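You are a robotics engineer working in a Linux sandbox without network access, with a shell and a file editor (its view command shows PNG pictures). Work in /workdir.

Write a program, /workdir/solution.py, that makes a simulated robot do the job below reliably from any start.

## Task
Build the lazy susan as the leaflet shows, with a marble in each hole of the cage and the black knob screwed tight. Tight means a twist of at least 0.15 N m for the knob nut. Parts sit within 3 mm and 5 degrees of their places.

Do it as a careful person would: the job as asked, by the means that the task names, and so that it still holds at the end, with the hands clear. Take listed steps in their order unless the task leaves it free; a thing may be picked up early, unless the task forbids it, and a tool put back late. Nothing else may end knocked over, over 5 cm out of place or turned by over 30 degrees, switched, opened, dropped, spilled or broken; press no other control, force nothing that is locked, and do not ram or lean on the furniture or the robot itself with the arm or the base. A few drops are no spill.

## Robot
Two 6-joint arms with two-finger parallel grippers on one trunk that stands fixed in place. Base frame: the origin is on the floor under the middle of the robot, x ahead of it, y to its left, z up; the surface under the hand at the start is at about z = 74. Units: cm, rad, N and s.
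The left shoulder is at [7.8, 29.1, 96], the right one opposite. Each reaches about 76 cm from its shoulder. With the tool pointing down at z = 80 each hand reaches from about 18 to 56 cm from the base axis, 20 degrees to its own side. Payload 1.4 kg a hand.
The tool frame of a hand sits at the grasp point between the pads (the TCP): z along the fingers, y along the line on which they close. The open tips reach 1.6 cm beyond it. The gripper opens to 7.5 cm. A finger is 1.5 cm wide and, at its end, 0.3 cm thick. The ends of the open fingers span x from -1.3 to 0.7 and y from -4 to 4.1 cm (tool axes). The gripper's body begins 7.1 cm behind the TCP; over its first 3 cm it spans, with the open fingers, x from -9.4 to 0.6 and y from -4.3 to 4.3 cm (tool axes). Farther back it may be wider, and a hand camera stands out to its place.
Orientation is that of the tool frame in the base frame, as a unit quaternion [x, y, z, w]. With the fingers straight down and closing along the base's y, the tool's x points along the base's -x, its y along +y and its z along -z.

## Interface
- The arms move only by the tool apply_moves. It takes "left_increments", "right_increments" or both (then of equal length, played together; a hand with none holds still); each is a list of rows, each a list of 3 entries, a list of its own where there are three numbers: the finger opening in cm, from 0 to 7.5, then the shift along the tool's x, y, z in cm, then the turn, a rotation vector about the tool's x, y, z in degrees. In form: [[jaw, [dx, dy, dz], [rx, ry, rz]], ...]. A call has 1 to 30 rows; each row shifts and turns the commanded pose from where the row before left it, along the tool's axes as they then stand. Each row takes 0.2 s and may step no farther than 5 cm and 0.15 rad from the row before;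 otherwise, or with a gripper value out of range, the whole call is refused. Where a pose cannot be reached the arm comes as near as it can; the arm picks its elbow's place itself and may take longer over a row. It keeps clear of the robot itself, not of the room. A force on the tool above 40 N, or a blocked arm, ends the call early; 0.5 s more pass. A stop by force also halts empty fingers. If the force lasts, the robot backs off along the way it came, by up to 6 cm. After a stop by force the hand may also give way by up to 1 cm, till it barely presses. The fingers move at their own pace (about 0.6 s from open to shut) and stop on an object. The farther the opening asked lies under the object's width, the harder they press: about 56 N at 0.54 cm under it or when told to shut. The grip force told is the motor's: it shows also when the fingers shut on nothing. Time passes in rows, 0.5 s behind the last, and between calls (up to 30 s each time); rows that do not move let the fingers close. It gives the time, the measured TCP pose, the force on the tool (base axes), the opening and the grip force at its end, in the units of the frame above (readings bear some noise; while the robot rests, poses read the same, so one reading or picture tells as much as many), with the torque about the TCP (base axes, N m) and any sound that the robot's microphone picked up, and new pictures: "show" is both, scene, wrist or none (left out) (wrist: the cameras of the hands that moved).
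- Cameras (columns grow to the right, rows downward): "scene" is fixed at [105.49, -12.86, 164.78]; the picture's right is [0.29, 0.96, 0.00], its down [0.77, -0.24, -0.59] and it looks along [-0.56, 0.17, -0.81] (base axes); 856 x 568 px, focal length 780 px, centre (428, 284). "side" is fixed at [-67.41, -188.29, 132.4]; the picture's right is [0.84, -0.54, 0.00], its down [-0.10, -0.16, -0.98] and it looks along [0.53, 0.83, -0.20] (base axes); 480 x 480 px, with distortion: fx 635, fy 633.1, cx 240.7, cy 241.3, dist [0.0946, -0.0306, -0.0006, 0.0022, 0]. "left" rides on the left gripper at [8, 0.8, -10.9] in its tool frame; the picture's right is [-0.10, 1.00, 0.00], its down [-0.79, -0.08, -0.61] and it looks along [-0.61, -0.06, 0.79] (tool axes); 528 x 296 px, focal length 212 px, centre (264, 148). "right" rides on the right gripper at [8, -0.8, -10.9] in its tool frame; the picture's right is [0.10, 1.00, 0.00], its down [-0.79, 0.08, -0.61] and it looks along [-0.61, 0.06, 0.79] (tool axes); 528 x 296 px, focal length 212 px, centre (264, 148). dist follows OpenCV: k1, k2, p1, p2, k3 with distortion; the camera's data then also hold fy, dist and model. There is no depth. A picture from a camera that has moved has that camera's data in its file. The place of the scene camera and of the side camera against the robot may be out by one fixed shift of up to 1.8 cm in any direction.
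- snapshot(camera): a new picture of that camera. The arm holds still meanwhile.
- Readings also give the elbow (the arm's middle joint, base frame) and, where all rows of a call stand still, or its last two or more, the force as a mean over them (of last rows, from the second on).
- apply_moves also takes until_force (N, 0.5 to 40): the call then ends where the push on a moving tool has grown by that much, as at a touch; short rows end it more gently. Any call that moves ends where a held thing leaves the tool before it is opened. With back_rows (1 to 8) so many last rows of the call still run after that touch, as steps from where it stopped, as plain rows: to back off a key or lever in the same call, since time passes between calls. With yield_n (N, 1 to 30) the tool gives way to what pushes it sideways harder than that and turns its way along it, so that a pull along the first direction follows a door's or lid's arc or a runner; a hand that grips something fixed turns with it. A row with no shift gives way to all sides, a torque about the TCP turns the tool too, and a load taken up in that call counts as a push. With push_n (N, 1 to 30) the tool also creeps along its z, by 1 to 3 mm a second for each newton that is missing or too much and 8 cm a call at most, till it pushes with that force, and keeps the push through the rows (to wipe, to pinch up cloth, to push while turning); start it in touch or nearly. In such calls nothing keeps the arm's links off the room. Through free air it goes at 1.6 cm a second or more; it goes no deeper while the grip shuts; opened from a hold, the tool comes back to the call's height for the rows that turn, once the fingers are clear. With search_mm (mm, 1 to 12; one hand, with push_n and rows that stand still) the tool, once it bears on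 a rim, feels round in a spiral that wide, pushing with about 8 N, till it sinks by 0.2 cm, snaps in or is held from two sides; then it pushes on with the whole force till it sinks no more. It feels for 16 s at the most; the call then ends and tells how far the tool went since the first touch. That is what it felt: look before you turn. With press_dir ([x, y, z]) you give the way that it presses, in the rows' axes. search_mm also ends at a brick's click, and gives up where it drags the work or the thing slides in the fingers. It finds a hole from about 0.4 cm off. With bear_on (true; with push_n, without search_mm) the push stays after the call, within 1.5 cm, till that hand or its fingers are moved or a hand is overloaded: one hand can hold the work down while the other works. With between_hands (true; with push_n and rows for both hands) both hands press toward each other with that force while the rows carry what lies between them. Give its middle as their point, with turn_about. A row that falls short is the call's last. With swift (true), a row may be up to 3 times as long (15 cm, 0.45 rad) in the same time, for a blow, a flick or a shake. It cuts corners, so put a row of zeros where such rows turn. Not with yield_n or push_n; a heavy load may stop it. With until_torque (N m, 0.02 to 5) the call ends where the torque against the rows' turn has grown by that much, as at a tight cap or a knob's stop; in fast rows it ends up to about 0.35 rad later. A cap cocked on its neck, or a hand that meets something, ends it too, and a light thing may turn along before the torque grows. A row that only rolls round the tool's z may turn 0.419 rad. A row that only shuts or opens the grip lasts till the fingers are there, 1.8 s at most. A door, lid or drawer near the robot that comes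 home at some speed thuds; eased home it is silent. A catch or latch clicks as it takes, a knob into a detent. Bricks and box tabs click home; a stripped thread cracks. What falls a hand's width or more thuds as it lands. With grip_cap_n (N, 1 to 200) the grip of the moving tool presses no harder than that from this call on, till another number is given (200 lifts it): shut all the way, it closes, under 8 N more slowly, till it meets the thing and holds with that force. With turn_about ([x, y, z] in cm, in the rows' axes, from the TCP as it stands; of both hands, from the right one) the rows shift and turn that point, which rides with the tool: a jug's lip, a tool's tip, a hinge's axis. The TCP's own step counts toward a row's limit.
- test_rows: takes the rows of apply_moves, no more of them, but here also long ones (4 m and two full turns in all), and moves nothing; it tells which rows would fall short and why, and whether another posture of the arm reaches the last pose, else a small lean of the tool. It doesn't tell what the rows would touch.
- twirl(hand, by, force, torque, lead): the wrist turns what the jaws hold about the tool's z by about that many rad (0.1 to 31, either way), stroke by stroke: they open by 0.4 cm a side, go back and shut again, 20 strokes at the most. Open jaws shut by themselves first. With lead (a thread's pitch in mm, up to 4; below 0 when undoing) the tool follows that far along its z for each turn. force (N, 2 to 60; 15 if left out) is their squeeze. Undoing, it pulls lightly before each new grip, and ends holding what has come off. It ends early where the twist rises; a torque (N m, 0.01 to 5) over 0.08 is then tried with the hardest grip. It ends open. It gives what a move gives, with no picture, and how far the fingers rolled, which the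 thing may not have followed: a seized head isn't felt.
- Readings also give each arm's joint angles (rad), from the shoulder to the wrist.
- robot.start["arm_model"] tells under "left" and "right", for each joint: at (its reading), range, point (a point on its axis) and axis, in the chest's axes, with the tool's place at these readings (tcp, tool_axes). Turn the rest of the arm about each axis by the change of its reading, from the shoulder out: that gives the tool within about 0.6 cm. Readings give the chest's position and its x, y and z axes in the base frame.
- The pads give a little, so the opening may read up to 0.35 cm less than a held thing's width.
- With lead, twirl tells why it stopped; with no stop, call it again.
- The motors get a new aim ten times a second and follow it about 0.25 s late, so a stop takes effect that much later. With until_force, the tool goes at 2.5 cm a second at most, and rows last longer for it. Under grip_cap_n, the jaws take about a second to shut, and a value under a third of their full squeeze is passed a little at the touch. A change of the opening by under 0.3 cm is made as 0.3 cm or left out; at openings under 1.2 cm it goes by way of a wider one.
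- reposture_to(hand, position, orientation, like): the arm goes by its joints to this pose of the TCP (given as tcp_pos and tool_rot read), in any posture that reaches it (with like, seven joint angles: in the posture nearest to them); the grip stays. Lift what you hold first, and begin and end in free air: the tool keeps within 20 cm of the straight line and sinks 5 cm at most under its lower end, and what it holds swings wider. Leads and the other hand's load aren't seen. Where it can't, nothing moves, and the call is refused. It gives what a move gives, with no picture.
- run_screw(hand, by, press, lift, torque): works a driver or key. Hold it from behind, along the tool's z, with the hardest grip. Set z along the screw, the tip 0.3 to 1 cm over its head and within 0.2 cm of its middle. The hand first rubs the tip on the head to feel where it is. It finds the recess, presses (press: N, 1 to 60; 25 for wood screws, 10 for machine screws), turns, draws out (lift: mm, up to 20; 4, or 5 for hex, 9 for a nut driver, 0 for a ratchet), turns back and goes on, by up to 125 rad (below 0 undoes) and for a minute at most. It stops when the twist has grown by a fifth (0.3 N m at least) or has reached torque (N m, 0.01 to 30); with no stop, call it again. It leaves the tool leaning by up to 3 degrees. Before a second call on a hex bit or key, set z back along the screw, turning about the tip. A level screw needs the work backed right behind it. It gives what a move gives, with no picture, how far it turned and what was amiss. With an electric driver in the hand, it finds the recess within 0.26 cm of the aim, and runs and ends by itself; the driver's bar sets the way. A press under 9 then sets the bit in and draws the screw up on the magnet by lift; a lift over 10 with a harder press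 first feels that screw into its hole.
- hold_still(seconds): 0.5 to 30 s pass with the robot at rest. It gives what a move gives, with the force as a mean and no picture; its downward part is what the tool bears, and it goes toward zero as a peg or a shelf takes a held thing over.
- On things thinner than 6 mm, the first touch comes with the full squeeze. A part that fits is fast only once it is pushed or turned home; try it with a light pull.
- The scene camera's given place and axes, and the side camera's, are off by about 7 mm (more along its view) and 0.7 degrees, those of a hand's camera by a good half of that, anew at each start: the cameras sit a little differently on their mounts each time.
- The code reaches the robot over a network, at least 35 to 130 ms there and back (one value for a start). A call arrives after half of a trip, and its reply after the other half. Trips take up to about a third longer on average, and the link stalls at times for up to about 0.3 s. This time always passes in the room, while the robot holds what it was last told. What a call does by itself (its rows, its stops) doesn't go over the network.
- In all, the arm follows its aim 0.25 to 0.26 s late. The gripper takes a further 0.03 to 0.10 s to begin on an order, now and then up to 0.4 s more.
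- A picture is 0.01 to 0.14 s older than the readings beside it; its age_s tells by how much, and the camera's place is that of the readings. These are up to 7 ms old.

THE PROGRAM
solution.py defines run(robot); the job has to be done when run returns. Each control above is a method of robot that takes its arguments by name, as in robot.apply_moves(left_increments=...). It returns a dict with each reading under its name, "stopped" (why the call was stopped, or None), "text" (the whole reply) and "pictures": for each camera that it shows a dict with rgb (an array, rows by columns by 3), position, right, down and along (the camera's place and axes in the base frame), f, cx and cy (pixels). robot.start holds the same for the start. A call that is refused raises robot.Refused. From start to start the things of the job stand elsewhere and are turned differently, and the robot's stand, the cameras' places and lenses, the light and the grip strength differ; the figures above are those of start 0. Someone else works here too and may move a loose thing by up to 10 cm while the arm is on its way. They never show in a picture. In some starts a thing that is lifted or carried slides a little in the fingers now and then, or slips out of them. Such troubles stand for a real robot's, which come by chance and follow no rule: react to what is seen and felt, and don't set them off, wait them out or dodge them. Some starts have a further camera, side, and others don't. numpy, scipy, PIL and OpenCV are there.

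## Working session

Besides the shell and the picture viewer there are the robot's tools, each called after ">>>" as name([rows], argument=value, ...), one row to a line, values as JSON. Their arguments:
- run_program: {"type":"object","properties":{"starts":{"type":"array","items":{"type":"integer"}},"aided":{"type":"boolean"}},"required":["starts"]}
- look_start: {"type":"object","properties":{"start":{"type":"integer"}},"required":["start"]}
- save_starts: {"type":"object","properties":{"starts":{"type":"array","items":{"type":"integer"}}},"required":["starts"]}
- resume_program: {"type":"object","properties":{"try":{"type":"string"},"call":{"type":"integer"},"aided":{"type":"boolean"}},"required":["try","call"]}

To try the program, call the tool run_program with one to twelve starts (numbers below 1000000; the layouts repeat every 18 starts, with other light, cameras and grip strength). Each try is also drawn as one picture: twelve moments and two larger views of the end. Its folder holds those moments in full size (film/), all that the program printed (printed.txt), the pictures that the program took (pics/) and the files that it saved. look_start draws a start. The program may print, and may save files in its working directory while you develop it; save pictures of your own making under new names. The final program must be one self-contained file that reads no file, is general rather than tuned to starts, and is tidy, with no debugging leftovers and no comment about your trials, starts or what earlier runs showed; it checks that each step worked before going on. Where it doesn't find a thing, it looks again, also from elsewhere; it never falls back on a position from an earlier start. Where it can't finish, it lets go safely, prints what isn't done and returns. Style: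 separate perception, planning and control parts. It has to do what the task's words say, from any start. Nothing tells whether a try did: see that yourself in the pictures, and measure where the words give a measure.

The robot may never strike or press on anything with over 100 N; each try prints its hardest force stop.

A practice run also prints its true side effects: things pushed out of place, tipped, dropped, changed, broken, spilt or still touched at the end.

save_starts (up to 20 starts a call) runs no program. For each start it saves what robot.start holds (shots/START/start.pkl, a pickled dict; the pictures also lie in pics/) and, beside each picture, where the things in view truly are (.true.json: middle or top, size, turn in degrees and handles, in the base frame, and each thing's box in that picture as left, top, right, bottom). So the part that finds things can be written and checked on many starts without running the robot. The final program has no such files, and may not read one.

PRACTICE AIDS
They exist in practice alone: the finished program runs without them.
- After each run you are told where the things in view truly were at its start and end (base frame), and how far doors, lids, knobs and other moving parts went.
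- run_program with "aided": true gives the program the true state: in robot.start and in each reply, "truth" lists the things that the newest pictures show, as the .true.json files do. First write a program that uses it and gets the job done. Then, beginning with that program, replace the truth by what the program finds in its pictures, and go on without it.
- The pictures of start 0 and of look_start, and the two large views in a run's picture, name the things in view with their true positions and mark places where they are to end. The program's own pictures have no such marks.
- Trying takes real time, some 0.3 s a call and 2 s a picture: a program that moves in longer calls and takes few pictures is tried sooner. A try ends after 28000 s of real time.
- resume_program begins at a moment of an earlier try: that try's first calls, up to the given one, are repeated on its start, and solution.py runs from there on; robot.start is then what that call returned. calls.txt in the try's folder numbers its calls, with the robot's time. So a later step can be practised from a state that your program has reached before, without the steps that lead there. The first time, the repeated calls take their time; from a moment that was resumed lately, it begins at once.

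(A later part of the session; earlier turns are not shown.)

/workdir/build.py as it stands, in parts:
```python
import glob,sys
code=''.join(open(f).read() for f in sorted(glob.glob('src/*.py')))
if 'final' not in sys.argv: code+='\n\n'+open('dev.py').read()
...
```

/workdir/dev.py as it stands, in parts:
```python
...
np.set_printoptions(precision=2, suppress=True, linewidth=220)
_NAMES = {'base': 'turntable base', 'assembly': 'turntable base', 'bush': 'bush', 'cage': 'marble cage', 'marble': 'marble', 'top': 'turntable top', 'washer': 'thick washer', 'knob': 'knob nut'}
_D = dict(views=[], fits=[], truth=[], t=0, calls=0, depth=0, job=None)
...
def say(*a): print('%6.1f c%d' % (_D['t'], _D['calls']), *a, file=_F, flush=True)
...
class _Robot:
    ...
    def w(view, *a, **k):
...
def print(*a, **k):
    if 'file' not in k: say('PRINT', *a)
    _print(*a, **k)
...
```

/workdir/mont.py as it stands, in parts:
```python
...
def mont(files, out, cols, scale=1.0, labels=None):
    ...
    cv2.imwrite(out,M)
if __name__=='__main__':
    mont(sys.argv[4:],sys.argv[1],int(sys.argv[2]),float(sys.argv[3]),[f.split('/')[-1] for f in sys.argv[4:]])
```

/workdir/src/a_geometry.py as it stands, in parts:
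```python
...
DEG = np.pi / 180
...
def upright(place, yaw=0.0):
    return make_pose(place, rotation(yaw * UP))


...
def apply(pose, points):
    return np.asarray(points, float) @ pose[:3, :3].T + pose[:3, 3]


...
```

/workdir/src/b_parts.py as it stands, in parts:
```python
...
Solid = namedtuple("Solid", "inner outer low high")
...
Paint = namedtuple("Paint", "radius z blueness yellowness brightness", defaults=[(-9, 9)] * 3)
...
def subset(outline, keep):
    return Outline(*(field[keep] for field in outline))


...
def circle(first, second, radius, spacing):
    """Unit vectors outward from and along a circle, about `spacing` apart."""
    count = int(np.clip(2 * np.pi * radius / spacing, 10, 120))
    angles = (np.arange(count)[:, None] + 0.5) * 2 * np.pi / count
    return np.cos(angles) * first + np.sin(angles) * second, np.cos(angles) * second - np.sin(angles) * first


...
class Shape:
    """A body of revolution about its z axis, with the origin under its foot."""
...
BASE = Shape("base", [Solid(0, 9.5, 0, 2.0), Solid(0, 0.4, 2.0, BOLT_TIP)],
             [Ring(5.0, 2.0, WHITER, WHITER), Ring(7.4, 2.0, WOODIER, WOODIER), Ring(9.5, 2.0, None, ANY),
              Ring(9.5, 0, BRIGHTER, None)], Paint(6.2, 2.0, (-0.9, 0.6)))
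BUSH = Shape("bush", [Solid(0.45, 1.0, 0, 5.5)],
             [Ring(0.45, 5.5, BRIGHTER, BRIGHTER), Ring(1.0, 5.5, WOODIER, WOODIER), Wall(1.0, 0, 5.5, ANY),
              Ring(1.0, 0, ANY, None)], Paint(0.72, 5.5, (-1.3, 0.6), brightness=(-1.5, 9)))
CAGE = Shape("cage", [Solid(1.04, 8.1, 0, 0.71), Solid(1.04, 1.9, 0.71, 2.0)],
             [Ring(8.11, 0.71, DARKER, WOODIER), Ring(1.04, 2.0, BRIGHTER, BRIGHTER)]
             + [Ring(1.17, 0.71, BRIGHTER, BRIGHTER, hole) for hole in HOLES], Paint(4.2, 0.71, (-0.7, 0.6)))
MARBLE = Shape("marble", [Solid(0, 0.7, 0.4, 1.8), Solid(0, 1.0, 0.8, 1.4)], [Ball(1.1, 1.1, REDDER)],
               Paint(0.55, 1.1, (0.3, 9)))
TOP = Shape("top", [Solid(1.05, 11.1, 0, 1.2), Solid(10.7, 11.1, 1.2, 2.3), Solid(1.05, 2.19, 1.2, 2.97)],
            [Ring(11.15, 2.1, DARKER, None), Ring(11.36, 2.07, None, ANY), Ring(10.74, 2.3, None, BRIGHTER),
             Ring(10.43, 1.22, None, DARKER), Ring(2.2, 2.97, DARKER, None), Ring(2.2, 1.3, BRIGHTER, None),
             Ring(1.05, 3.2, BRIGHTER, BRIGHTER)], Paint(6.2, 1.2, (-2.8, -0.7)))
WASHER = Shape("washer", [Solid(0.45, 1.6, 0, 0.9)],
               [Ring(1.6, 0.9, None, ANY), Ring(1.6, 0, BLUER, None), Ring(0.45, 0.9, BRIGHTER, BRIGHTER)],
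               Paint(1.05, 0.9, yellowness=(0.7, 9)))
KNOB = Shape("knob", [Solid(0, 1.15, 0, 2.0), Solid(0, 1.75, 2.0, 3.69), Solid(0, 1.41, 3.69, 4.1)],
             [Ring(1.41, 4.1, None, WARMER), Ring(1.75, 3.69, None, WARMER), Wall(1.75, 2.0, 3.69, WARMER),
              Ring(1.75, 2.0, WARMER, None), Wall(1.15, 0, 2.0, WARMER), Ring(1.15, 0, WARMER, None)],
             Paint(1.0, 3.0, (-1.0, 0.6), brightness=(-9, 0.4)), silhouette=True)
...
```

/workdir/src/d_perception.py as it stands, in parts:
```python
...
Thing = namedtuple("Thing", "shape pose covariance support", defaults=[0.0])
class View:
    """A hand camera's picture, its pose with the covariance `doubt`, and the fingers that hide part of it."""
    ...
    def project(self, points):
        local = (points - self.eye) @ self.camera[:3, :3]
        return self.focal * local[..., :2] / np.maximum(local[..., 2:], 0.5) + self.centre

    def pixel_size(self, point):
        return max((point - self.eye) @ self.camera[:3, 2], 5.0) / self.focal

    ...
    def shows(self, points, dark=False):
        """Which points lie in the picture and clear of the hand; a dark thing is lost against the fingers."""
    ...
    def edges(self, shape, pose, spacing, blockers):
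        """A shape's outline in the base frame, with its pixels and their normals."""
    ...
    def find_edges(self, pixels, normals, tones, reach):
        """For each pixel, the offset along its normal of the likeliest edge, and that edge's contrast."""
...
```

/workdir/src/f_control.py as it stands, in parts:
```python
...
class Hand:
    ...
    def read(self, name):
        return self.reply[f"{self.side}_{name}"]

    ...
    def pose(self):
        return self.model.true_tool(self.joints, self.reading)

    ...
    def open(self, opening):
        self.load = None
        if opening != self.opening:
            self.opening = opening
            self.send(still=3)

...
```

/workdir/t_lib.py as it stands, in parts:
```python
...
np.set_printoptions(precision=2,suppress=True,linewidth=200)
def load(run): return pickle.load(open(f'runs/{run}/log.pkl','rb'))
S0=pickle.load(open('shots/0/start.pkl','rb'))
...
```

View /workdir/runs/017_start0/film.png

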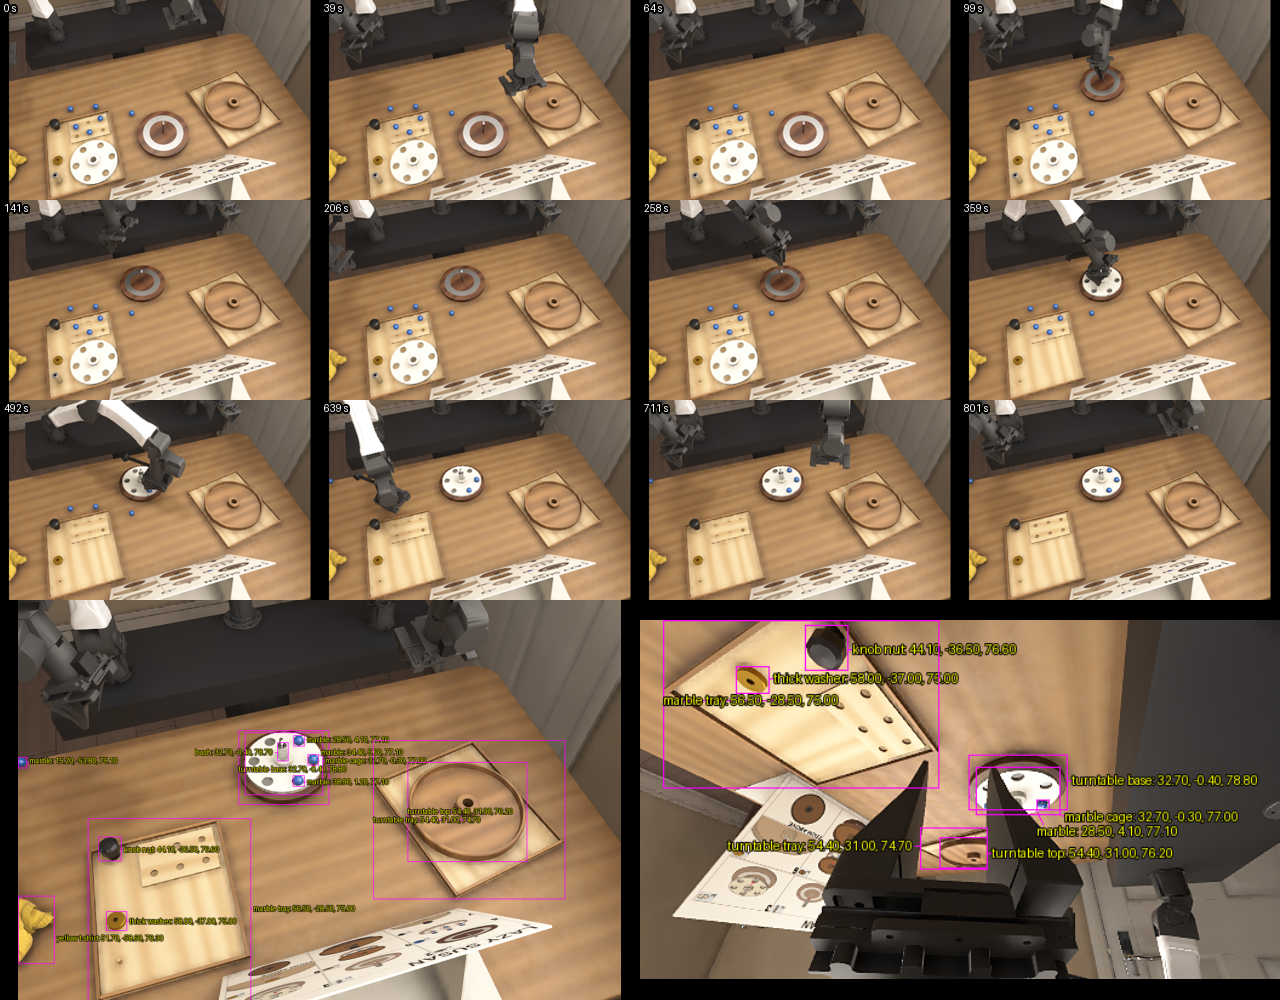

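```bash
cd /workdir && grep -v ' \. ' runs/017_start0/say.txt | grep -v LOOK | cut -c1-200 | head -120; tail -3 runs/017_start0/say.txt
```

```text
  20.4 c8 FIT 2 scan base [58.05  1.74 73.15] sup 0.96 sd [0.1  0.07 0.12] err [-0.31  0.54 -0.85] tilt 0/2.1  0.9s
  24.7 c10 FIT 3 scan base [57.55  1.7  73.55] sup 0.86 sd [0.16 0.11 0.17] err [-0.9   0.53 -0.46] tilt 0/1.0  0.8s
  32.3 c13 FIT 4 find_again base [59.78 -0.85 75.85] sup 0.98 sd [0.04 0.03 0.05] err [ 1.01 -1.62  1.84] tilt 0/5.1  0.4s
  36.0 c15 FIT 5 find_again base [57.46  1.59 74.28] sup 0.95 sd [0.05 0.01 0.05] err [-1.09  0.58  0.28] tilt 0/1.2  0.0s
  39.4 c17 FIT 6 find_again base [56.95  1.22 73.92] sup 0.93 sd [0.02 0.02 0.03] err [-1.57  0.09 -0.08] tilt 0/0.4  0.0s
  42.3 c19 FIT 7 find_again base [56.84  0.94 73.89] sup 0.95 sd [0.02 0.02 0.04] err [-1.64 -0.16 -0.11] tilt 0/0.3  0.0s
  45.3 c21 FIT 8 find_again base [56.95  1.03 74.39] sup 0.86 sd [0.04 0.02 0.03] err [-1.58 -0.05  0.39] tilt 0/0.4  0.0s
  48.2 c23 FIT 9 find_again base [56.78  1.09 73.89] sup 0.93 sd [0.03 0.01 0.04] err [-1.71  0.02 -0.11] tilt 0/0.4  0.0s
  51.6 c25 FIT 10 find_again base [56.82  1.14 73.99] sup 0.93 sd [0.03 0.01 0.03] err [-1.65  0.06 -0.01] tilt 0/0.6  0.0s
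  54.8 c27 FIT 11 find_again base [56.98  1.21 73.93] sup 0.96 sd [0.03 0.02 0.04] err [-1.52  0.1  -0.07] tilt 0/0.1  0.0s
  73.4 c36 FIT 15 find_again base [56.81  1.34 74.08] sup 1.00 sd [0.02 0.01 0.03] err [-1.7   0.25  0.08] tilt 0/0.2  0.0s
  76.5 c38 FIT 16 recognise base [56.87  1.47 74.06] sup 1.00 sd [0.01 0.01 0.01] err [-1.66  0.37  0.06] tilt 0/0.3  0.0s
 107.0 c59 FIT 17 find_again base [31.13 -0.16 74.01] sup 0.98 sd [0.02 0.03 0.05] err [-1.76  0.02  0.01] tilt 0/0.2  0.1s
 110.4 c61 FIT 18 find_again base [30.94 -0.08 73.92] sup 0.96 sd [0.02 0.01 0.04] err [-1.96  0.13 -0.08] tilt 0/0.1  0.0s
 113.8 c63 FIT 19 find_again base [31.08 -0.07 74.09] sup 0.96 sd [0.01 0.03 0.03] err [-1.83  0.11  0.09] tilt 0/0.3  0.0s
 117.2 c65 FIT 20 find_again base [31.01 -0.09 73.96] sup 0.94 sd [0.01 0.03 0.04] err [-1.89  0.1  -0.04] tilt 0/0.1  0.0s
 120.2 c67 FIT 21 find_again base [30.87  0.06 74.24] sup 0.88 sd [0.03 0.03 0.03] err [-2.05  0.26  0.24] tilt 0/0.3  0.0s
 123.1 c69 FIT 22 find_again base [30.83 -0.15 73.86] sup 0.96 sd [0.02 0.02 0.04] err [-2.05  0.05 -0.14] tilt 0/0.2  0.0s
 126.5 c71 FIT 23 find_again base [30.99 -0.1  73.99] sup 0.95 sd [0.02 0.02 0.03] err [-1.89  0.1  -0.01] tilt 0/0.2  0.0s
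 129.9 c73 FIT 24 find_again base [31.    0.22 74.04] sup 1.00 sd [0.01 0.01 0.04] err [-1.92  0.41  0.04] tilt 0/0.3  0.0s
 134.1 c75 FIT 25 find_again base [31.06  0.17 74.1 ] sup 0.99 sd [0.01 0.01 0.04] err [-1.86  0.37  0.1 ] tilt 0/0.2  0.0s
 142.1 c78 FIT 26 find_again base [32.07  0.3  74.  ] sup 0.88 sd [0.03 0.03 0.05] err [-0.65  0.43 -0.01] tilt 0/2.3  0.4s
 145.6 c80 FIT 27 find_again base [33.45 -0.36 73.88] sup 0.92 sd [0.01 0.03 0.05] err [ 0.55 -0.16 -0.12] tilt 0/0.1  0.0s
 148.9 c82 FIT 28 find_again base [33.37 -0.06 74.08] sup 0.87 sd [0.02 0.02 0.03] err [0.49 0.1  0.08] tilt 0/0.5  0.0s
 152.3 c84 FIT 29 find_again base [33.44 -0.45 74.04] sup 0.86 sd [0.03 0.02 0.04] err [ 0.54 -0.26  0.04] tilt 0/0.1  0.0s
 155.2 c86 FIT 30 find_again base [33.47 -0.4  73.94] sup 0.81 sd [0.03 0.04 0.03] err [ 0.57 -0.21 -0.06] tilt 0/0.1  0.0s
 158.3 c88 FIT 31 find_again base [33.49 -0.34 73.83] sup 0.89 sd [0.01 0.03 0.04] err [ 0.59 -0.13 -0.17] tilt 0/0.1  0.0s
 161.7 c90 FIT 32 find_again base [33.54 -0.43 73.89] sup 0.87 sd [0.01 0.03 0.03] err [ 0.64 -0.2  -0.11] tilt 0/0.4  0.0s
 165.0 c92 FIT 33 find_again base [33.01 -0.33 74.14] sup 0.97 sd [0.01 0.01 0.04] err [ 0.15 -0.14  0.14] tilt 0/0.5  0.0s
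 168.9 c94 FIT 34 find_again base [33.2  -0.24 74.02] sup 0.99 sd [0.01 0.01 0.04] err [ 0.29 -0.06  0.02] tilt 0/0.2  0.0s
 176.0 c97 FIT 35 scan top [52.7  31.51 74.57] sup 0.84 sd [0.07 0.03 0.07] err [-1.69  0.51 -0.15] tilt 0/0.2  1.7s
 181.9 c99 FIT 36 scan top [52.67 31.65 74.51] sup 0.78 sd [0.03 0.02 0.04] err [-1.73  0.65 -0.2 ] tilt 0/0.1  1.6s
 181.9 c99 FIT 36 scan marble [ 44.12 -20.01  74.54] sup 1.00 sd [0.08 0.34 0.26] err [-1.58 -0.01 -0.46] tilt 36/0.0  0.1s
 181.9 c99 FIT 36 scan marble [ 49.09 -25.    74.46] sup 1.00 sd [0.11 0.34 0.23] err [-1.41 -0.2  -0.54] tilt 0/0.0  0.1s
 181.9 c99 FIT 36 scan marble [ 45.54 -30.    74.47] sup 0.92 sd [0.08 0.36 0.22] err [-1.36 -0.7  -0.83] tilt 1/0.0  0.1s
 181.9 c99 FIT 36 scan marble [ 35.6  -29.8   74.36] sup 0.80 sd [0.03 0.37 0.22] err [-1.6   0.9   0.16] tilt 0/0.0  0.1s
 181.9 c99 FIT 36 scan marble [44.61 -7.39 74.26] sup 0.73 sd [0.11 0.28 0.32] err [-1.79  0.61  0.06] tilt 18/0.0  0.1s
 181.9 c99 FIT 36 scan marble [ 37.36 -20.23  74.27] sup 0.73 sd [0.04 0.35 0.26] err [-1.64  0.77  0.07] tilt 0/0.0  0.1s
 181.9 c99 FIT 36 scan marble [43.99 -5.81 75.98] sup 0.62 sd [0.12 0.29 0.32] err [-2.41  2.19  1.78] tilt 18/0.0  0.0s
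 188.8 c101 FIT 37 scan bush [57.64 44.25 74.46] sup 0.64 sd [0.28 0.05 0.34] err [-7.86 81.25 -0.09] tilt 0/0.1  0.5s
 188.8 c101 FIT 37 scan bush [55.13 43.68 74.46] sup 0.63 sd [0.25 0.03 0.37] err [-10.37  80.68  -0.09] tilt 0/0.1  0.5s
 188.8 c101 FIT 37 scan top [52.73 31.64 74.66] sup 0.82 sd [0.02 0.02 0.04] err [-1.68  0.63 -0.05] tilt 0/0.2  2.2s
 195.3 c103 FIT 38 scan bush [38.67 40.27 73.51] sup 0.82 sd [0.23 0.05 0.39] err [-26.81  77.31  -1.04] tilt 0/0.9  0.5s
 195.3 c103 FIT 38 scan bush [38.03 40.19 74.55] sup 0.81 sd [0.23 0.05 0.39] err [-27.47  77.22   0.  ] tilt 0/0.7  0.5s
 195.3 c103 FIT 38 scan top [52.94 31.8  74.82] sup 0.90 sd [0.11 0.06 0.11] err [-1.47  0.8   0.11] tilt 0/0.5  1.5s
 206.6 c106 FIT 39 scan bush [ 43.19 -39.13  75.99] sup 0.70 sd [0.26 0.05 0.33] err [-22.34  -2.07   1.44] tilt 0/1.3  0.5s
 206.6 c106 FIT 39 scan bush [ 44.06 -39.2   74.86] sup 0.67 sd [0.26 0.05 0.32] err [-21.45  -2.15   0.31] tilt 0/1.0  0.5s
 206.6 c106 FIT 39 scan bush [ 44.91 -39.26  73.85] sup 0.67 sd [0.27 0.06 0.34] err [-20.58  -2.23  -0.7 ] tilt 0/0.8  0.5s
 206.6 c106 FIT 39 scan cage [ 60.22 -25.07  74.78] sup 1.00 sd [0.21 0.09 0.17] err [-1.78 -0.08  0.18] tilt 0/0.4  0.1s
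 206.6 c106 FIT 39 scan washer [ 51.   -49.33  74.91] sup 0.60 sd [0.3  0.11 0.28] err [ -7.   -12.33   0.36] tilt 0/0.1  0.2s
 206.6 c106 FIT 39 scan knob [34.8  -8.3  73.98] sup 0.72 sd [0.17 0.27 0.31] err [-9.3  28.22 -0.57] tilt 0/0.4  0.3s
 206.6 c106 FIT 39 scan marble [44.45 -8.19 74.37] sup 0.94 sd [0.21 0.24 0.26] err [-1.95 -0.19  0.17] tilt 18/0.0  0.2s
 206.6 c106 FIT 39 scan marble [ 44.37 -19.63  74.37] sup 0.94 sd [0.25 0.18 0.3 ] err [-1.33  0.37 -0.63] tilt 36/0.1  0.2s
 206.6 c106 FIT 39 scan marble [ 45.82 -29.06  74.33] sup 0.93 sd [0.28 0.1  0.32] err [-1.08  0.24 -0.97] tilt 1/0.1  0.2s
 206.6 c106 FIT 39 scan marble [ 49.23 -24.58  74.33] sup 0.93 sd [0.29 0.13 0.29] err [-1.27  0.22 -0.67] tilt 0/0.1  0.2s
 206.6 c106 FIT 39 scan marble [ 35.35 -30.58  74.08] sup 0.82 sd [0.2  0.09 0.38] err [-1.85  0.12 -0.12] tilt 0/0.1  0.2s
 206.6 c106 FIT 39 scan marble [ 37.15 -20.95  74.24] sup 0.67 sd [0.2  0.18 0.33] err [-1.85  0.05  0.04] tilt 0/0.0  0.2s
 206.6 c106 FIT 39 scan marble [42.89 -9.97 76.16] sup 0.83 sd [0.21 0.24 0.25] err [-3.51 -1.97  1.96] tilt 18/0.0  0.0s
 212.8 c108 FIT 40 scan cage [ 60.19 -24.81  74.53] sup 1.00 sd [0.04 0.03 0.05] err [-1.82  0.19 -0.07] tilt 0/0.3  0.2s
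 212.8 c108 FIT 40 scan washer [ 56.19 -36.86  74.43] sup 1.00 sd [0.23 0.06 0.31] err [-1.81  0.14 -0.12] tilt 0/0.0  0.2s
 212.8 c108 FIT 40 scan knob [ 42.28 -36.31  74.07] sup 0.84 sd [0.07 0.06 0.22] err [-1.82  0.19 -0.48] tilt 0/0.1  0.3s
 212.8 c108 FIT 40 scan marble [ 48.8  -24.44  74.37] sup 1.00 sd [0.17 0.2  0.34] err [-1.7   0.36 -0.63] tilt 0/0.0  0.2s
 212.8 c108 FIT 40 scan marble [ 45.25 -28.89  74.45] sup 0.85 sd [0.14 0.16 0.37] err [-1.65  0.41 -0.85] tilt 1/0.0  0.2s
 212.8 c108 FIT 40 scan marble [ 77.3  -52.79  74.49] sup 0.61 sd [0.34 0.11 0.25] err [ 30.4  -23.49  -0.81] tilt 1/0.0  0.2s
 212.8 c108 FIT 40 scan marble [ 74.11 -69.29  74.74] sup 0.61 sd [0.3  0.24 0.23] err [ 27.2  -39.98  -0.56] tilt 1/0.1  0.2s
 219.8 c110 FIT 41 scan bush [ 63.99 -37.22  74.25] sup 0.91 sd [0.21 0.13 0.19] err [-1.51 -0.21 -0.3 ] tilt 0/0.1  0.6s
 219.8 c110 FIT 41 scan bush [ 91.61 -46.94  74.54] sup 0.57 sd [0.35 0.18 0.2 ] err [26.11 -9.95 -0.01] tilt 0/0.0  0.6s
 219.8 c110 FIT 41 scan cage [ 60.25 -24.95  74.6 ] sup 1.00 sd [0.05 0.02 0.07] err [-1.76  0.05 -0.  ] tilt 0/0.1  0.3s
 219.8 c110 FIT 41 scan top [52.78 31.09 74.74] sup 0.94 sd [0.05 0.24 0.14] err [-1.62  0.09  0.03] tilt 0/0.2  1.5s
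 219.8 c110 FIT 41 scan washer [ 56.35 -37.11  74.29] sup 1.00 sd [0.18 0.16 0.25] err [-1.65 -0.11 -0.26] tilt 0/0.1  0.1s
 219.8 c110 FIT 41 scan marble [ 45.35 -29.47  74.47] sup 1.00 sd [0.16 0.15 0.38] err [-1.55 -0.17 -0.83] tilt 1/0.0  0.2s
 219.8 c110 FIT 41 scan marble [ 44.08 -19.95  74.35] sup 1.00 sd [0.14 0.04 0.4 ] err [-1.62  0.05 -0.65] tilt 36/0.0  0.2s
 219.8 c110 FIT 41 scan marble [ 48.92 -24.82  74.39] sup 1.00 sd [0.19 0.09 0.38] err [-1.58 -0.02 -0.61] tilt 0/0.0  0.2s
 219.8 c110 FIT 41 scan marble [44.53 -7.95 74.16] sup 0.82 sd [0.15 0.13 0.4 ] err [-1.87  0.05 -0.04] tilt 18/0.0  0.2s
 219.8 c110 FIT 41 scan marble [44.02 -8.42 75.62] sup 0.89 sd [0.14 0.13 0.39] err [-2.38 -0.42  1.42] tilt 18/0.0  0.0s
 226.4 c112 FIT 42 scan bush [ 64.15 -36.9   74.42] sup 0.92 sd [0.28 0.09 0.17] err [-1.35  0.11 -0.13] tilt 0/0.3  0.5s
 226.4 c112 FIT 42 scan cage [ 60.47 -24.71  74.64] sup 1.00 sd [0.26 0.06 0.21] err [-1.54  0.29  0.04] tilt 0/0.4  0.2s
 226.4 c112 FIT 42 scan washer [ 56.58 -36.83  74.37] sup 1.00 sd [0.29 0.11 0.24] err [-1.42  0.17 -0.18] tilt 0/0.1  0.1s
 226.4 c112 FIT 42 scan knob [27.83  0.13 74.56] sup 0.90 sd [0.09 0.28 0.35] err [-16.27  36.63   0.01] tilt 0/0.0  0.3s
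 226.4 c112 FIT 42 scan knob [ 42.64 -36.38  74.15] sup 0.89 sd [0.15 0.09 0.18] err [-1.47  0.12 -0.4 ] tilt 0/0.2  0.3s
 226.4 c112 FIT 42 scan knob [33.13 -2.38 74.8 ] sup 0.68 sd [0.19 0.24 0.34] err [-10.97  34.12   0.25] tilt 0/0.1  0.3s
 226.4 c112 FIT 42 scan knob [27.39 -1.44 76.59] sup 1.00 sd [0.08 0.27 0.34] err [-16.72  35.06   2.04] tilt 0/0.2  0.1s
 226.4 c112 FIT 42 scan knob [32.12 -3.66 76.5 ] sup 0.71 sd [0.18 0.21 0.32] err [-11.98  32.84   1.95] tilt 0/0.0  0.1s
 226.4 c112 FIT 42 scan marble [ 37.21 -20.59  74.35] sup 0.89 sd [0.23 0.04 0.4 ] err [-1.79  0.41  0.15] tilt 0/0.0  0.2s
 226.4 c112 FIT 42 scan marble [ 45.83 -29.13  74.42] sup 0.88 sd [0.28 0.07 0.32] err [-1.07  0.17 -0.88] tilt 1/0.0  0.2s
 226.4 c112 FIT 42 scan marble [ 35.56 -30.37  73.93] sup 0.83 sd [0.2  0.09 0.37] err [-1.64  0.33 -0.27] tilt 0/0.0  0.2s
 226.4 c112 FIT 42 scan marble [ 49.28 -24.56  74.31] sup 0.78 sd [0.31 0.06 0.32] err [-1.22  0.24 -0.69] tilt 0/0.0  0.2s
 226.4 c112 FIT 42 scan marble [44.46 -7.7  74.34] sup 0.77 sd [0.26 0.16 0.32] err [-1.94  0.3   0.14] tilt 18/0.0  0.2s
 226.4 c112 FIT 42 scan marble [43.04 -8.57 76.03] sup 0.71 sd [0.26 0.16 0.31] err [-3.36 -0.57  1.83] tilt 18/0.0  0.0s
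 235.7 c115 FIT 43 find_again bush [ 63.61 -37.27  74.29] sup 0.94 sd [0.11 0.02 0.08] err [-1.87 -0.26 -0.26] tilt 0/0.4  0.1s
 238.8 c117 FIT 44 recognise bush [ 63.51 -37.25  74.38] sup 0.87 sd [0.06 0.01 0.03] err [-1.98 -0.26 -0.17] tilt 0/0.4  0.0s
 254.5 c126 FIT 45 find_again assembly [31.24 -0.03 73.96] sup 0.98 sd [0.04 0.05 0.05] err [-1.65  0.17 -0.04] tilt 0/0.1  0.0s
 254.5 c126 FIT 45 measure_load bush [30.69 -0.21 85.42] sup 0.73 sd [0.03 0.04 0.04] err [-1.43  0.46 -0.24] tilt 2/5.1 moved [0.03 0.08 0.18] [-0.34  4.27  0.41] 0.0s
 294.8 c160 FIT 46 recognise bush [31.14 -0.08 75.53] sup 0.94 sd [0.09 0.12 0.21] err [-1.55  0.43 -0.42] tilt 0/0.1  0.0s
 294.8 c160 FIT 46 recognise bush [31.02 -0.25 75.86] sup 0.95 sd [0.08 0.12 0.2 ] err [-1.68  0.26 -0.09] tilt 0/0.1  0.0s
 294.8 c160 FIT 46 recognise bush [30.95 -0.36 76.09] sup 0.96 sd [0.06 0.08 0.17] err [-1.76  0.14  0.14] tilt 0/0.1  0.0s
 294.8 c160 FIT 46 recognise bush NONE
 294.8 c160 FIT 46 recognise bush NONE
 294.8 c160 FIT 46 recognise bush NONE
 294.8 c160 FIT 46 recognise bush NONE
 294.8 c160 FIT 46 recognise bush NONE
 294.8 c160 FIT 46 recognise bush NONE
 299.4 c163 FIT 47 find_again assembly [30.91 -0.17 74.02] sup 0.99 sd [0.01 0.01 0.03] err [-1.8   0.22  0.02] tilt 0/0.2  0.0s
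 300.2 c164 FIT 48 find_again assembly [31.02 -0.62 74.12] sup 0.99 sd [0.03 0.12 0.08] err [-1.68 -0.23  0.12] tilt 0/0.0  0.0s
 306.2 c167 FIT 49 find_again cage [ 60.05 -25.    74.5 ] sup 1.00 sd [0.01 0.   0.02] err [-1.96  0.01 -0.1 ] tilt 0/0.1  0.1s
 309.3 c169 FIT 50 recognise cage [ 60.06 -25.04  74.52] sup 0.98 sd [0.01 0.   0.01] err [-1.94 -0.04 -0.08] tilt 0/0.2  0.1s
 324.1 c178 FIT 51 find_again assembly [31.07 -0.69 74.07] sup 0.99 sd [0.03 0.12 0.08] err [-1.64 -0.3   0.07] tilt 0/0.1  0.0s
 324.9 c179 FIT 52 measure_load cage [30.71 -0.45 85.61] sup 0.88 sd [0.   0.01 0.01] err [-1.78  0.15  0.11] tilt 1/0.6 moved [ 0.04 -0.    0.03] [-0.33 -0.2  -0.17] 0.1s
 363.7 c212 FIT 53 recognise cage [31.04 -0.07 75.98] sup 0.78 sd [0.01 0.01 0.03] err [-1.76  0.22 -0.02] tilt 0/0.4  0.1s
 363.7 c212 FIT 53 recognise cage [31.04 -0.07 75.99] sup 0.77 sd [0.01 0.01 0.03] err [-1.77  0.22 -0.01] tilt 0/0.3  0.1s
 363.7 c212 FIT 53 recognise cage [31.03 -0.08 76.  ] sup 0.77 sd [0.01 0.01 0.03] err [-1.77  0.22  0.  ] tilt 0/0.3  0.1s
 363.7 c212 FIT 53 recognise cage [31.03 -0.08 76.01] sup 0.77 sd [0.01 0.01 0.03] err [-1.77  0.22  0.01] tilt 0/0.3  0.1s
 363.7 c212 FIT 53 recognise cage NONE
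 363.7 c212 FIT 53 recognise cage NONE
 363.7 c212 FIT 53 recognise cage NONE
 363.7 c212 FIT 53 recognise cage NONE
 363.7 c212 FIT 53 recognise cage NONE
 366.5 c214 FIT 54 find_again assembly [31.15 -0.17 73.94] sup 0.76 sd [0.01 0.01 0.03] err [-1.56  0.24 -0.06] tilt 0/0.2  0.1s
 371.7 c217 FIT 55 find_again marble [ 43.99 -19.85  74.39] sup 1.00 sd [0.08 0.04 0.25] err [-1.71  0.15 -0.61] tilt 36/0.0  0.0s
 376.3 c220 FIT 56 recognise marble [ 43.9  -19.69  74.39] sup 1.00 sd [0.04 0.09 0.19] err [-1.8   0.31 -0.61] tilt 36/0.0  0.0s
 800.9 c455 END real 1063 cpu 83 views 102
 800.9 c455 ERRORS right [-0.01  0.62  0.41 -1.52  1.67  0.84  0.05  0.06  0.51  0.36] [ 0.    0.03 -0.02] [-0.17 -0.12 -0.03] [-0.    0.    0.05] [ 0.11 -1.43 -0.  ] [-2.1   0.45  0.  ] [-0.06 -0.04 -0.43]
 800.9 c455 ERRORS left [ 0.01  0.81  0.14  4.5   0.77 -3.29  0.02 -0.03  0.47  0.26] [-0.04  0.04 -0.04] [-0.2  -0.03 -0.05] [-0.   -0.   -0.36] [-0.24 -1.02 -0.  ] [0. 0. 0.] [-0.35 -0.17  0.04]
```

```bash
cd /workdir && cat > s.sh <<'EOF'
#!/bin/bash
# s.sh run from to [width] : log lines of calls from..to
f=$(ls -d /workdir/runs/$1* | head -1)/say.txt
awk -v a=$2 -v b=$3 '{c=substr($2,2)+0; if (c>=a && c<=b) print}' $f | grep -v 'EXTRA\|LOOK' | sed -E 's/ +/ /g; s/\[ /[/g; s/ \]/]/g; s/<(attempt|repeat|fill_cage|add_marble|run|add)//g; s/^ ?[0-9.]+ //' | cut -c1-${4:-170}
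EOF
chmod +x s.sh; grep -n 'marble' runs/017_start0/say.txt | grep -v scan | grep 'FIT\|PRINT' | sed -E 's/ +/ /g' | cut -c1-170
```

```text
392: 371.7 c217 FIT 55 find_again marble [ 43.99 -19.85 74.39] sup 1.00 sd [0.08 0.04 0.25] err [-1.71 0.15 -0.61] tilt 36/0.0 0.0s
397: 376.3 c220 FIT 56 recognise marble [ 43.9 -19.69 74.39] sup 1.00 sd [0.04 0.09 0.19] err [-1.8 0.31 -0.61] tilt 36/0.0 0.0s
413: 395.9 c233 FIT 57 measure_load marble [32.85 6.08 85.61] sup 0.85 sd [0.05 0.08 0.14] err [-1.66 0.17 -0.39] tilt 35/0.8 moved [ 0.17 0.03 -0.22] [-0.04 0. -0.02] 0.
429: 414.5 c245 FIT 59 find_again marble [ 48.78 -24.67 74.29] sup 1.00 sd [0.08 0.03 0.25] err [-1.72 0.13 -0.71] tilt 0/0.1 0.0s
433: 417.7 c247 FIT 60 recognise marble [ 48.84 -24.6 74.3 ] sup 1.00 sd [0.1 0.02 0.19] err [-1.66 0.2 -0.7 ] tilt 0/0.0 0.0s
450: 438.4 c261 FIT 61 measure_load marble [37.36 1.7 85.45] sup 0.89 sd [0.06 0.07 0.14] err [-1.55 0.19 -0.75] tilt 1/0.8 moved [0.02 0.03 0.04] [-0.04 0. -0.01] 0.0s
467: 458.3 c274 FIT 63 find_again marble [ 45.28 -29.13 74.37] sup 0.96 sd [0.11 0.02 0.3 ] err [-1.62 0.17 -0.93] tilt 2/0.0 0.0s
472: 462.1 c277 FIT 64 recognise marble [ 45.28 -29.03 74.54] sup 0.94 sd [0.09 0.04 0.2 ] err [-1.62 0.27 -0.76] tilt 2/0.0 0.0s
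487: 480.8 c289 FIT 65 measure_load marble [37.18 1.53 86.01] sup 0.84 sd [0.06 0.07 0.14] err [-1.63 0.12 -0.49] tilt 4/1.2 moved [ 0.22 0.04 -0.23] [-0.02 0. -0.02] 0.0
510: 506.1 c308 FIT 67 find_again marble [44.48 -7.82 73.94] sup 0.92 sd [0.06 0.08 0.26] err [-1.92 0.18 -0.26] tilt 18/0.1 0.0s
514: 509.0 c310 FIT 68 recognise marble [44.61 -7.7 73.61] sup 0.87 sd [0.07 0.08 0.19] err [-1.79 0.3 -0.59] tilt 18/0.0 0.0s
526: 523.1 c319 FIT 69 measure_load marble [37.07 1.49 86.3 ] sup 0.93 sd [0.06 0.07 0.13] err [-1.73 -0.01 -0.3 ] tilt 23/0.6 moved [ 0.21 0.02 -0.33] [ 0. -0. -0.] 0.0s
553: 550.5 c340 FIT 71 find_again marble [ 37.34 -20.74 73.69] sup 1.00 sd [0.11 0.04 0.32] err [-1.66 0.26 -0.51] tilt 0/0.0 0.0s
557: 553.5 c342 FIT 72 recognise marble [ 37.49 -20.86 73.48] sup 0.90 sd [0.1 0.04 0.2 ] err [-1.51 0.14 -0.72] tilt 0/0.0 0.0s
572: 571.3 c354 FIT 73 measure_load marble [36.84 1.64 86.04] sup 0.84 sd [0.06 0.07 0.13] err [-1.67 0.13 -0.36] tilt 1/0.7 moved [ 0.19 0.05 -0.37] [-0.02 -0. -0.02] 0.
590: 588.7 c366 FIT 75 find_again marble [37.08 1.23 76.09] sup 0.99 sd [0.02 0.22 0.3 ] err [-1.82 0.03 -0.11] tilt 26/0.0 0.1s
596: 598.0 c370 FIT 76 find_again marble [36.94 1.35 75.7 ] sup 0.96 sd [0.09 0.02 0.26] err [-1.96 0.15 -0.5 ] tilt 26/0.0 0.0s
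600: 600.9 c372 FIT 77 recognise marble [37.18 1.44 75.46] sup 0.94 sd [0.1 0.01 0.18] err [-1.72 0.24 -0.74] tilt 26/0.0 0.0s
606: 607.8 c377 PRINT Trying again: the fingers met something beside the marble.
620: 627.3 c385 FIT 79 find_again marble NONE
625: 635.0 c388 FIT 80 find_again marble [ 35.57 -30.54 73.56] sup 0.83 sd [0.11 0.02 0.3 ] err [-1.63 0.16 -0.64] tilt 0/0.0 0.0s
630: 639.6 c391 FIT 81 recognise marble [ 35.48 -30.31 73.53] sup 1.00 sd [0.06 0.08 0.2 ] err [-1.72 0.39 -0.67] tilt 0/0.0 0.0s
646: 659.6 c404 FIT 82 measure_load marble [26.44 4.58 85.33] sup 0.72 sd [0.05 0.08 0.14] err [-1.56 0.28 -0.47] tilt 4/0.5 moved [ 0.15 0.04 -0.22] [-0.02 -0. -0.02] 0.
769: 791.2 c452 FIT 100 find_again marble NONE
773: 796.9 c454 FIT 101 find_again marble NONE
774: 796.9 c454 PRINT Stopped: no marble is to be found within reach. Not done: a marble in each hole, the top on the marbles, the washer on the bolt, the knob screwed ti
```

```bash
cd /workdir && cat > lv.py <<'EOF'
import pickle,glob,time,json,sys
exec(''.join(open(f).read() for f in sorted(glob.glob('src/*.py'))))
from mont import mont
np.set_printoptions(precision=2,suppress=True,linewidth=200)
SH={s.name:s for s in (BASE,BUSH,CAGE,MARBLE,TOP,WASHER,KNOB)}
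NAMES={'turntable base':BASE,'bush':BUSH,'marble cage':CAGE,'marble':MARBLE,'turntable top':TOP,'thick washer':WASHER,'knob nut':KNOB}
_L={}
def log(run):
    if run not in _L: _L[run]=pickle.load(open(sorted(glob.glob(f'runs/{run}*'))[0]+'/log.pkl','rb'))
    return _L[run]
def getview(run,i):
    e=log(run)['views'][i];rgb=cv2.imdecode(e['jpg'],1)
    v=View(dict(rgb=rgb,f=e['f'],cx=e['cx'],cy=e['cy']),e['camera'],e['doubt'],e['tool'],e['opening']);v.raw=rgb;v.e=e;v.index=i;return v
def unplain(x):
    if isinstance(x,tuple) and x and isinstance(x[0],str) and x[0]=='S':
        if x[1] in SH and len(x[3])==len(SH[x[1]].features): return SH[x[1]]
        return Shape(x[1],[Solid(*s) for s in x[2]],[globals()[n](*f) for n,f in x[3]],x[4] and Paint(*x[4]),x[5])
    if isinstance(x,tuple) and x and isinstance(x[0],str) and x[0]=='T': return Thing(unplain(x[1]),*x[2:])
    if isinstance(x,list): return [unplain(y) for y in x]
    return x
def fits(run,i): return [(n,unplain(a),{q:unplain(x) for q,x in k.items()},unplain(r)) for j,n,a,k,r in log(run)['fits'] if j==i]
def truepose(t): return upright(np.array(t['centre'])-[0,0,t['size'][2]/2],t['yaw']*DEG)
def overlay(v,things,c=None,half=None,w=528,h=None,gain=1.0):
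    if c is None: z=w/528;h=int(296*z);A=np.array([[z,0,0.],[0,z,0]])
    else: z=w/2/half;h=h or int(w*.8);A=np.array([[z,0,w/2-z*c[0]],[0,z,h/2-z*c[1]]])
    im=cv2.warpAffine(np.uint8(255*(v.raw[:,:,::-1]/255.)**gain),A,(w,h),flags=cv2.INTER_CUBIC)
    for t in things:
        o,px,n=v.edges(t.shape,t.pose,2.5,());k=v.shows(o.points,t.shape.silhouette);o,px,n=subset(o,k),px[k],n[k]
        if len(px):
            off,con=v.find_edges(px,n,o.tones,1.5)
            for p,f,k in zip(px,off,con): cv2.circle(im,tuple(np.int32(np.round(A@np.r_[p,1]))),1 if z>1.5 else 0,(0,255,0) if abs(f)<.8 and k>.05 else (0,0,255),-1)
    return im
def results(run,i):
    v=getview(run,i);out=[]
    for n,a,k,r in fits(run,i):
        for x in (r if isinstance(r,list) else [r] if r else []):
            out.append(x._replace(pose=v.tool@x.pose) if n=='measure_load' else x)
    return v,out
def zoom(v,t,things,w=400,half=None,gain=1.0):
    c=v.project(apply(t.pose,[0,0,t.shape.height/2]));half=half or min(max(26,1.35*max(t.shape.radius,t.shape.height/1.6)/v.pixel_size(t.pose[:3,3])),230)
    return overlay(v,things,c,half,w,gain=gain)
if __name__=='__main__':
    # lv.py run mode cols idx...   mode: f full, z zoom on last fit, r raw zoom
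    run,mode,cols=sys.argv[1:4];ims=[];labs=[]
    for s in sys.argv[4:]:
        r,i=s.split(':') if ':' in s else (run,s)
        v,ts=results(r,int(i))
        ims.append(overlay(v,ts,w=int(mode[1:] or 528)) if mode[0]=='f' or not ts else zoom(v,ts[-1],ts if mode[0]=='z' else [],int(mode[1:] or 400)));labs.append(s+' '+v.e['tag'][:24])
    H=max(i.shape[0] for i in ims);W=max(i.shape[1] for i in ims)
    ims=[cv2.copyMakeBorder(i,0,H-i.shape[0],0,W-i.shape[1],0) for i in ims]
    mont(ims,'v/lv.png',int(cols),1,labs)
EOF
cat mont.py; python lv.py 017 f640 2 58 62 66 70
```

```text
import cv2, numpy as np, sys
def mont(files, out, cols, scale=1.0, labels=None):
    ims=[]
    for i,f in enumerate(files):
        im=cv2.imread(f) if isinstance(f,str) else f.copy()
        if scale!=1: im=cv2.resize(im,None,fx=scale,fy=scale,interpolation=cv2.INTER_AREA if scale<1 else cv2.INTER_CUBIC)
        cv2.putText(im,labels[i] if labels else str(i),(5,18),0,0.55,(0,255,255),2)
        ims.append(im)
    h=max(i.shape[0] for i in ims); w=max(i.shape[1] for i in ims)
    rows=(len(ims)+cols-1)//cols
    M=np.zeros((rows*h,cols*w,3),np.uint8)
    for k,im in enumerate(ims):
        M[(k//cols)*h:(k//cols)*h+im.shape[0],(k%cols)*w:(k%cols)*w+im.shape[1]]=im
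    cv2.imwrite(out,M)
if __name__=='__main__':
    mont(sys.argv[4:],sys.argv[1],int(sys.argv[2]),float(sys.argv[3]),[f.split('/')[-1] for f in sys.argv[4:]])
```

View /workdir/v/lv.png

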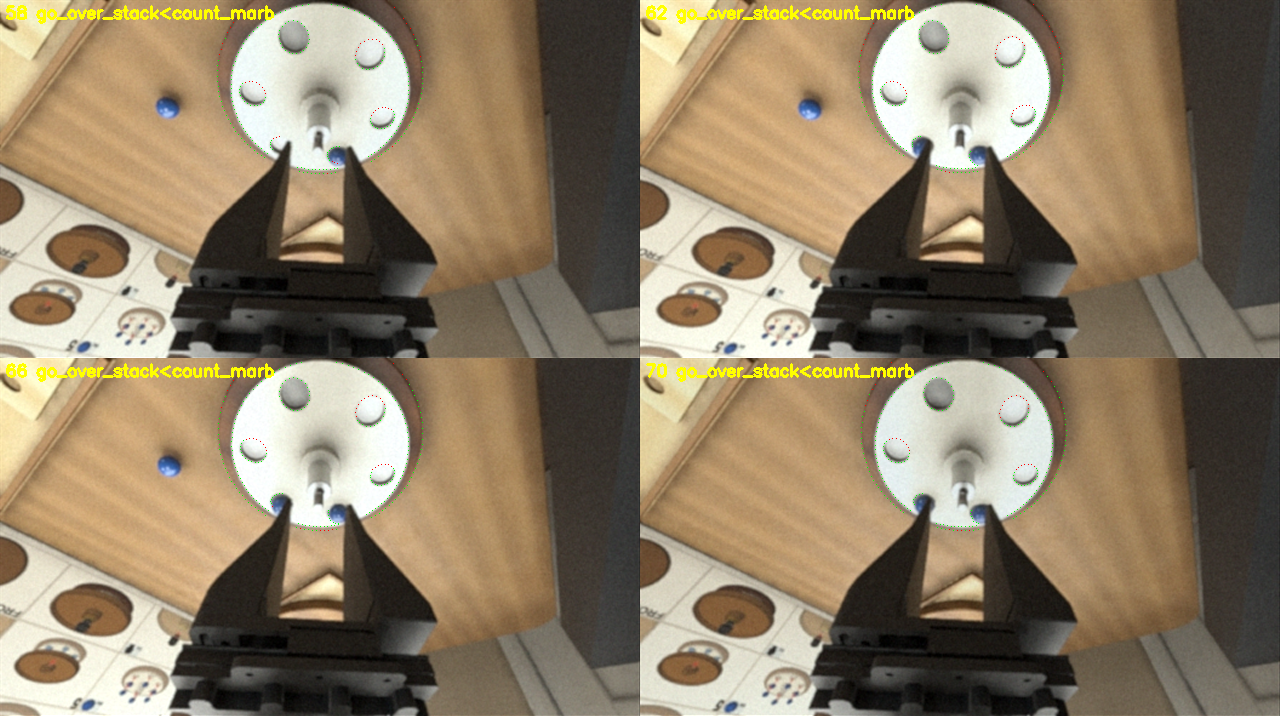

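```bash
cd /workdir && cat > t8.py <<'EOF'
from lv import *
run=sys.argv[1]
for i,e in enumerate(log(run)['views']):
    v,ts=None,[]
    for n,a,k,r in fits(run,i):
        if n in('recognise','find_again','measure_load') and r and r.shape is MARBLE and e['truth']:
            v=getview(run,i);P=v.tool@r.pose if n=='measure_load' else r.pose
            c=apply(P,[0,0,1.1]);t=min([t for t in e['truth'] if t['name']=='marble'],key=lambda t:np.linalg.norm(c-[-1.7,.2,0]-t['centre']))
            ray=c-v.eye;c2=v.eye+ray*(t['centre'][2]-v.eye[2])/ray[2]
            P2=upright(c2-[0,0,1.1])
            o,px,nn=v.edges(MARBLE,P2,1.5,());kk=v.shows(o.points,True);o,px,nn=subset(o,kk),px[kk],nn[kk]
            off,con=v.find_edges(px,nn,o.tones,2.5)
            ang=np.arctan2(nn[:,1],nn[:,0]);A=np.c_[np.ones(len(ang)),nn];w=con>.05
            s=np.linalg.lstsq(A[w],off[w],rcond=None)[0]
            print(i,n[:8],'d %.1f rpx %.1f'%(np.linalg.norm(c2-v.eye),1.1/v.pixel_size(c2)),'bias px %.2f cm %.3f'%(s[0],s[0]*v.pixel_size(c2)),'rms %.2f'%np.std((off-A@s)[w]),'n',w.sum(),len(w))
EOF
python t8.py 017; python lv.py 017 r320 4 55 56 57 60 61 68 72 81
```

```text
55 find_aga d 23.1 rpx 10.7 bias px -0.34 cm -0.035 rms 0.16 n 42 42
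56 recognis d 17.5 rpx 13.6 bias px -0.30 cm -0.025 rms 0.19 n 54 54
57 measure_ d 14.5 rpx 16.1 bias px -0.42 cm -0.029 rms 0.75 n 29 29
59 find_aga d 23.1 rpx 10.7 bias px -0.41 cm -0.042 rms 0.16 n 43 43
60 recognis d 17.1 rpx 13.8 bias px -0.40 cm -0.032 rms 0.19 n 55 55
61 measure_ d 14.4 rpx 16.3 bias px -0.64 cm -0.043 rms 0.61 n 30 30
63 find_aga d 22.8 rpx 10.8 bias px -0.48 cm -0.048 rms 0.41 n 43 43
64 recognis d 16.9 rpx 14.0 bias px -0.41 cm -0.032 rms 0.41 n 55 55
65 measure_ d 14.2 rpx 16.5 bias px -0.21 cm -0.014 rms 0.66 n 28 28
67 find_aga d 23.8 rpx 10.3 bias px -0.54 cm -0.058 rms 0.25 n 40 41
68 recognis d 17.7 rpx 13.4 bias px -0.65 cm -0.054 rms 0.37 n 53 53
69 measure_ d 14.2 rpx 16.5 bias px 0.11 cm 0.007 rms 0.43 n 28 28
71 find_aga d 23.9 rpx 10.3 bias px -0.57 cm -0.061 rms 0.33 n 41 41
72 recognis d 17.3 rpx 13.8 bias px -0.65 cm -0.052 rms 0.52 n 52 54
73 measure_ d 14.3 rpx 16.4 bias px 0.18 cm 0.012 rms 0.68 n 28 28
75 find_aga d 27.2 rpx 9.9 bias px 0.06 cm 0.006 rms 0.43 n 40 40
76 find_aga d 22.7 rpx 10.8 bias px -0.42 cm -0.042 rms 0.33 n 43 43
77 recognis d 16.8 rpx 14.1 bias px -0.66 cm -0.052 rms 0.32 n 56 56
80 find_aga d 23.3 rpx 10.5 bias px -0.55 cm -0.058 rms 0.36 n 40 42
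81 recognis d 17.2 rpx 13.8 bias px -0.41 cm -0.033 rms 0.21 n 54 54
82 measure_ d 14.3 rpx 16.4 bias px -0.43 cm -0.029 rms 0.85 n 28 28
```

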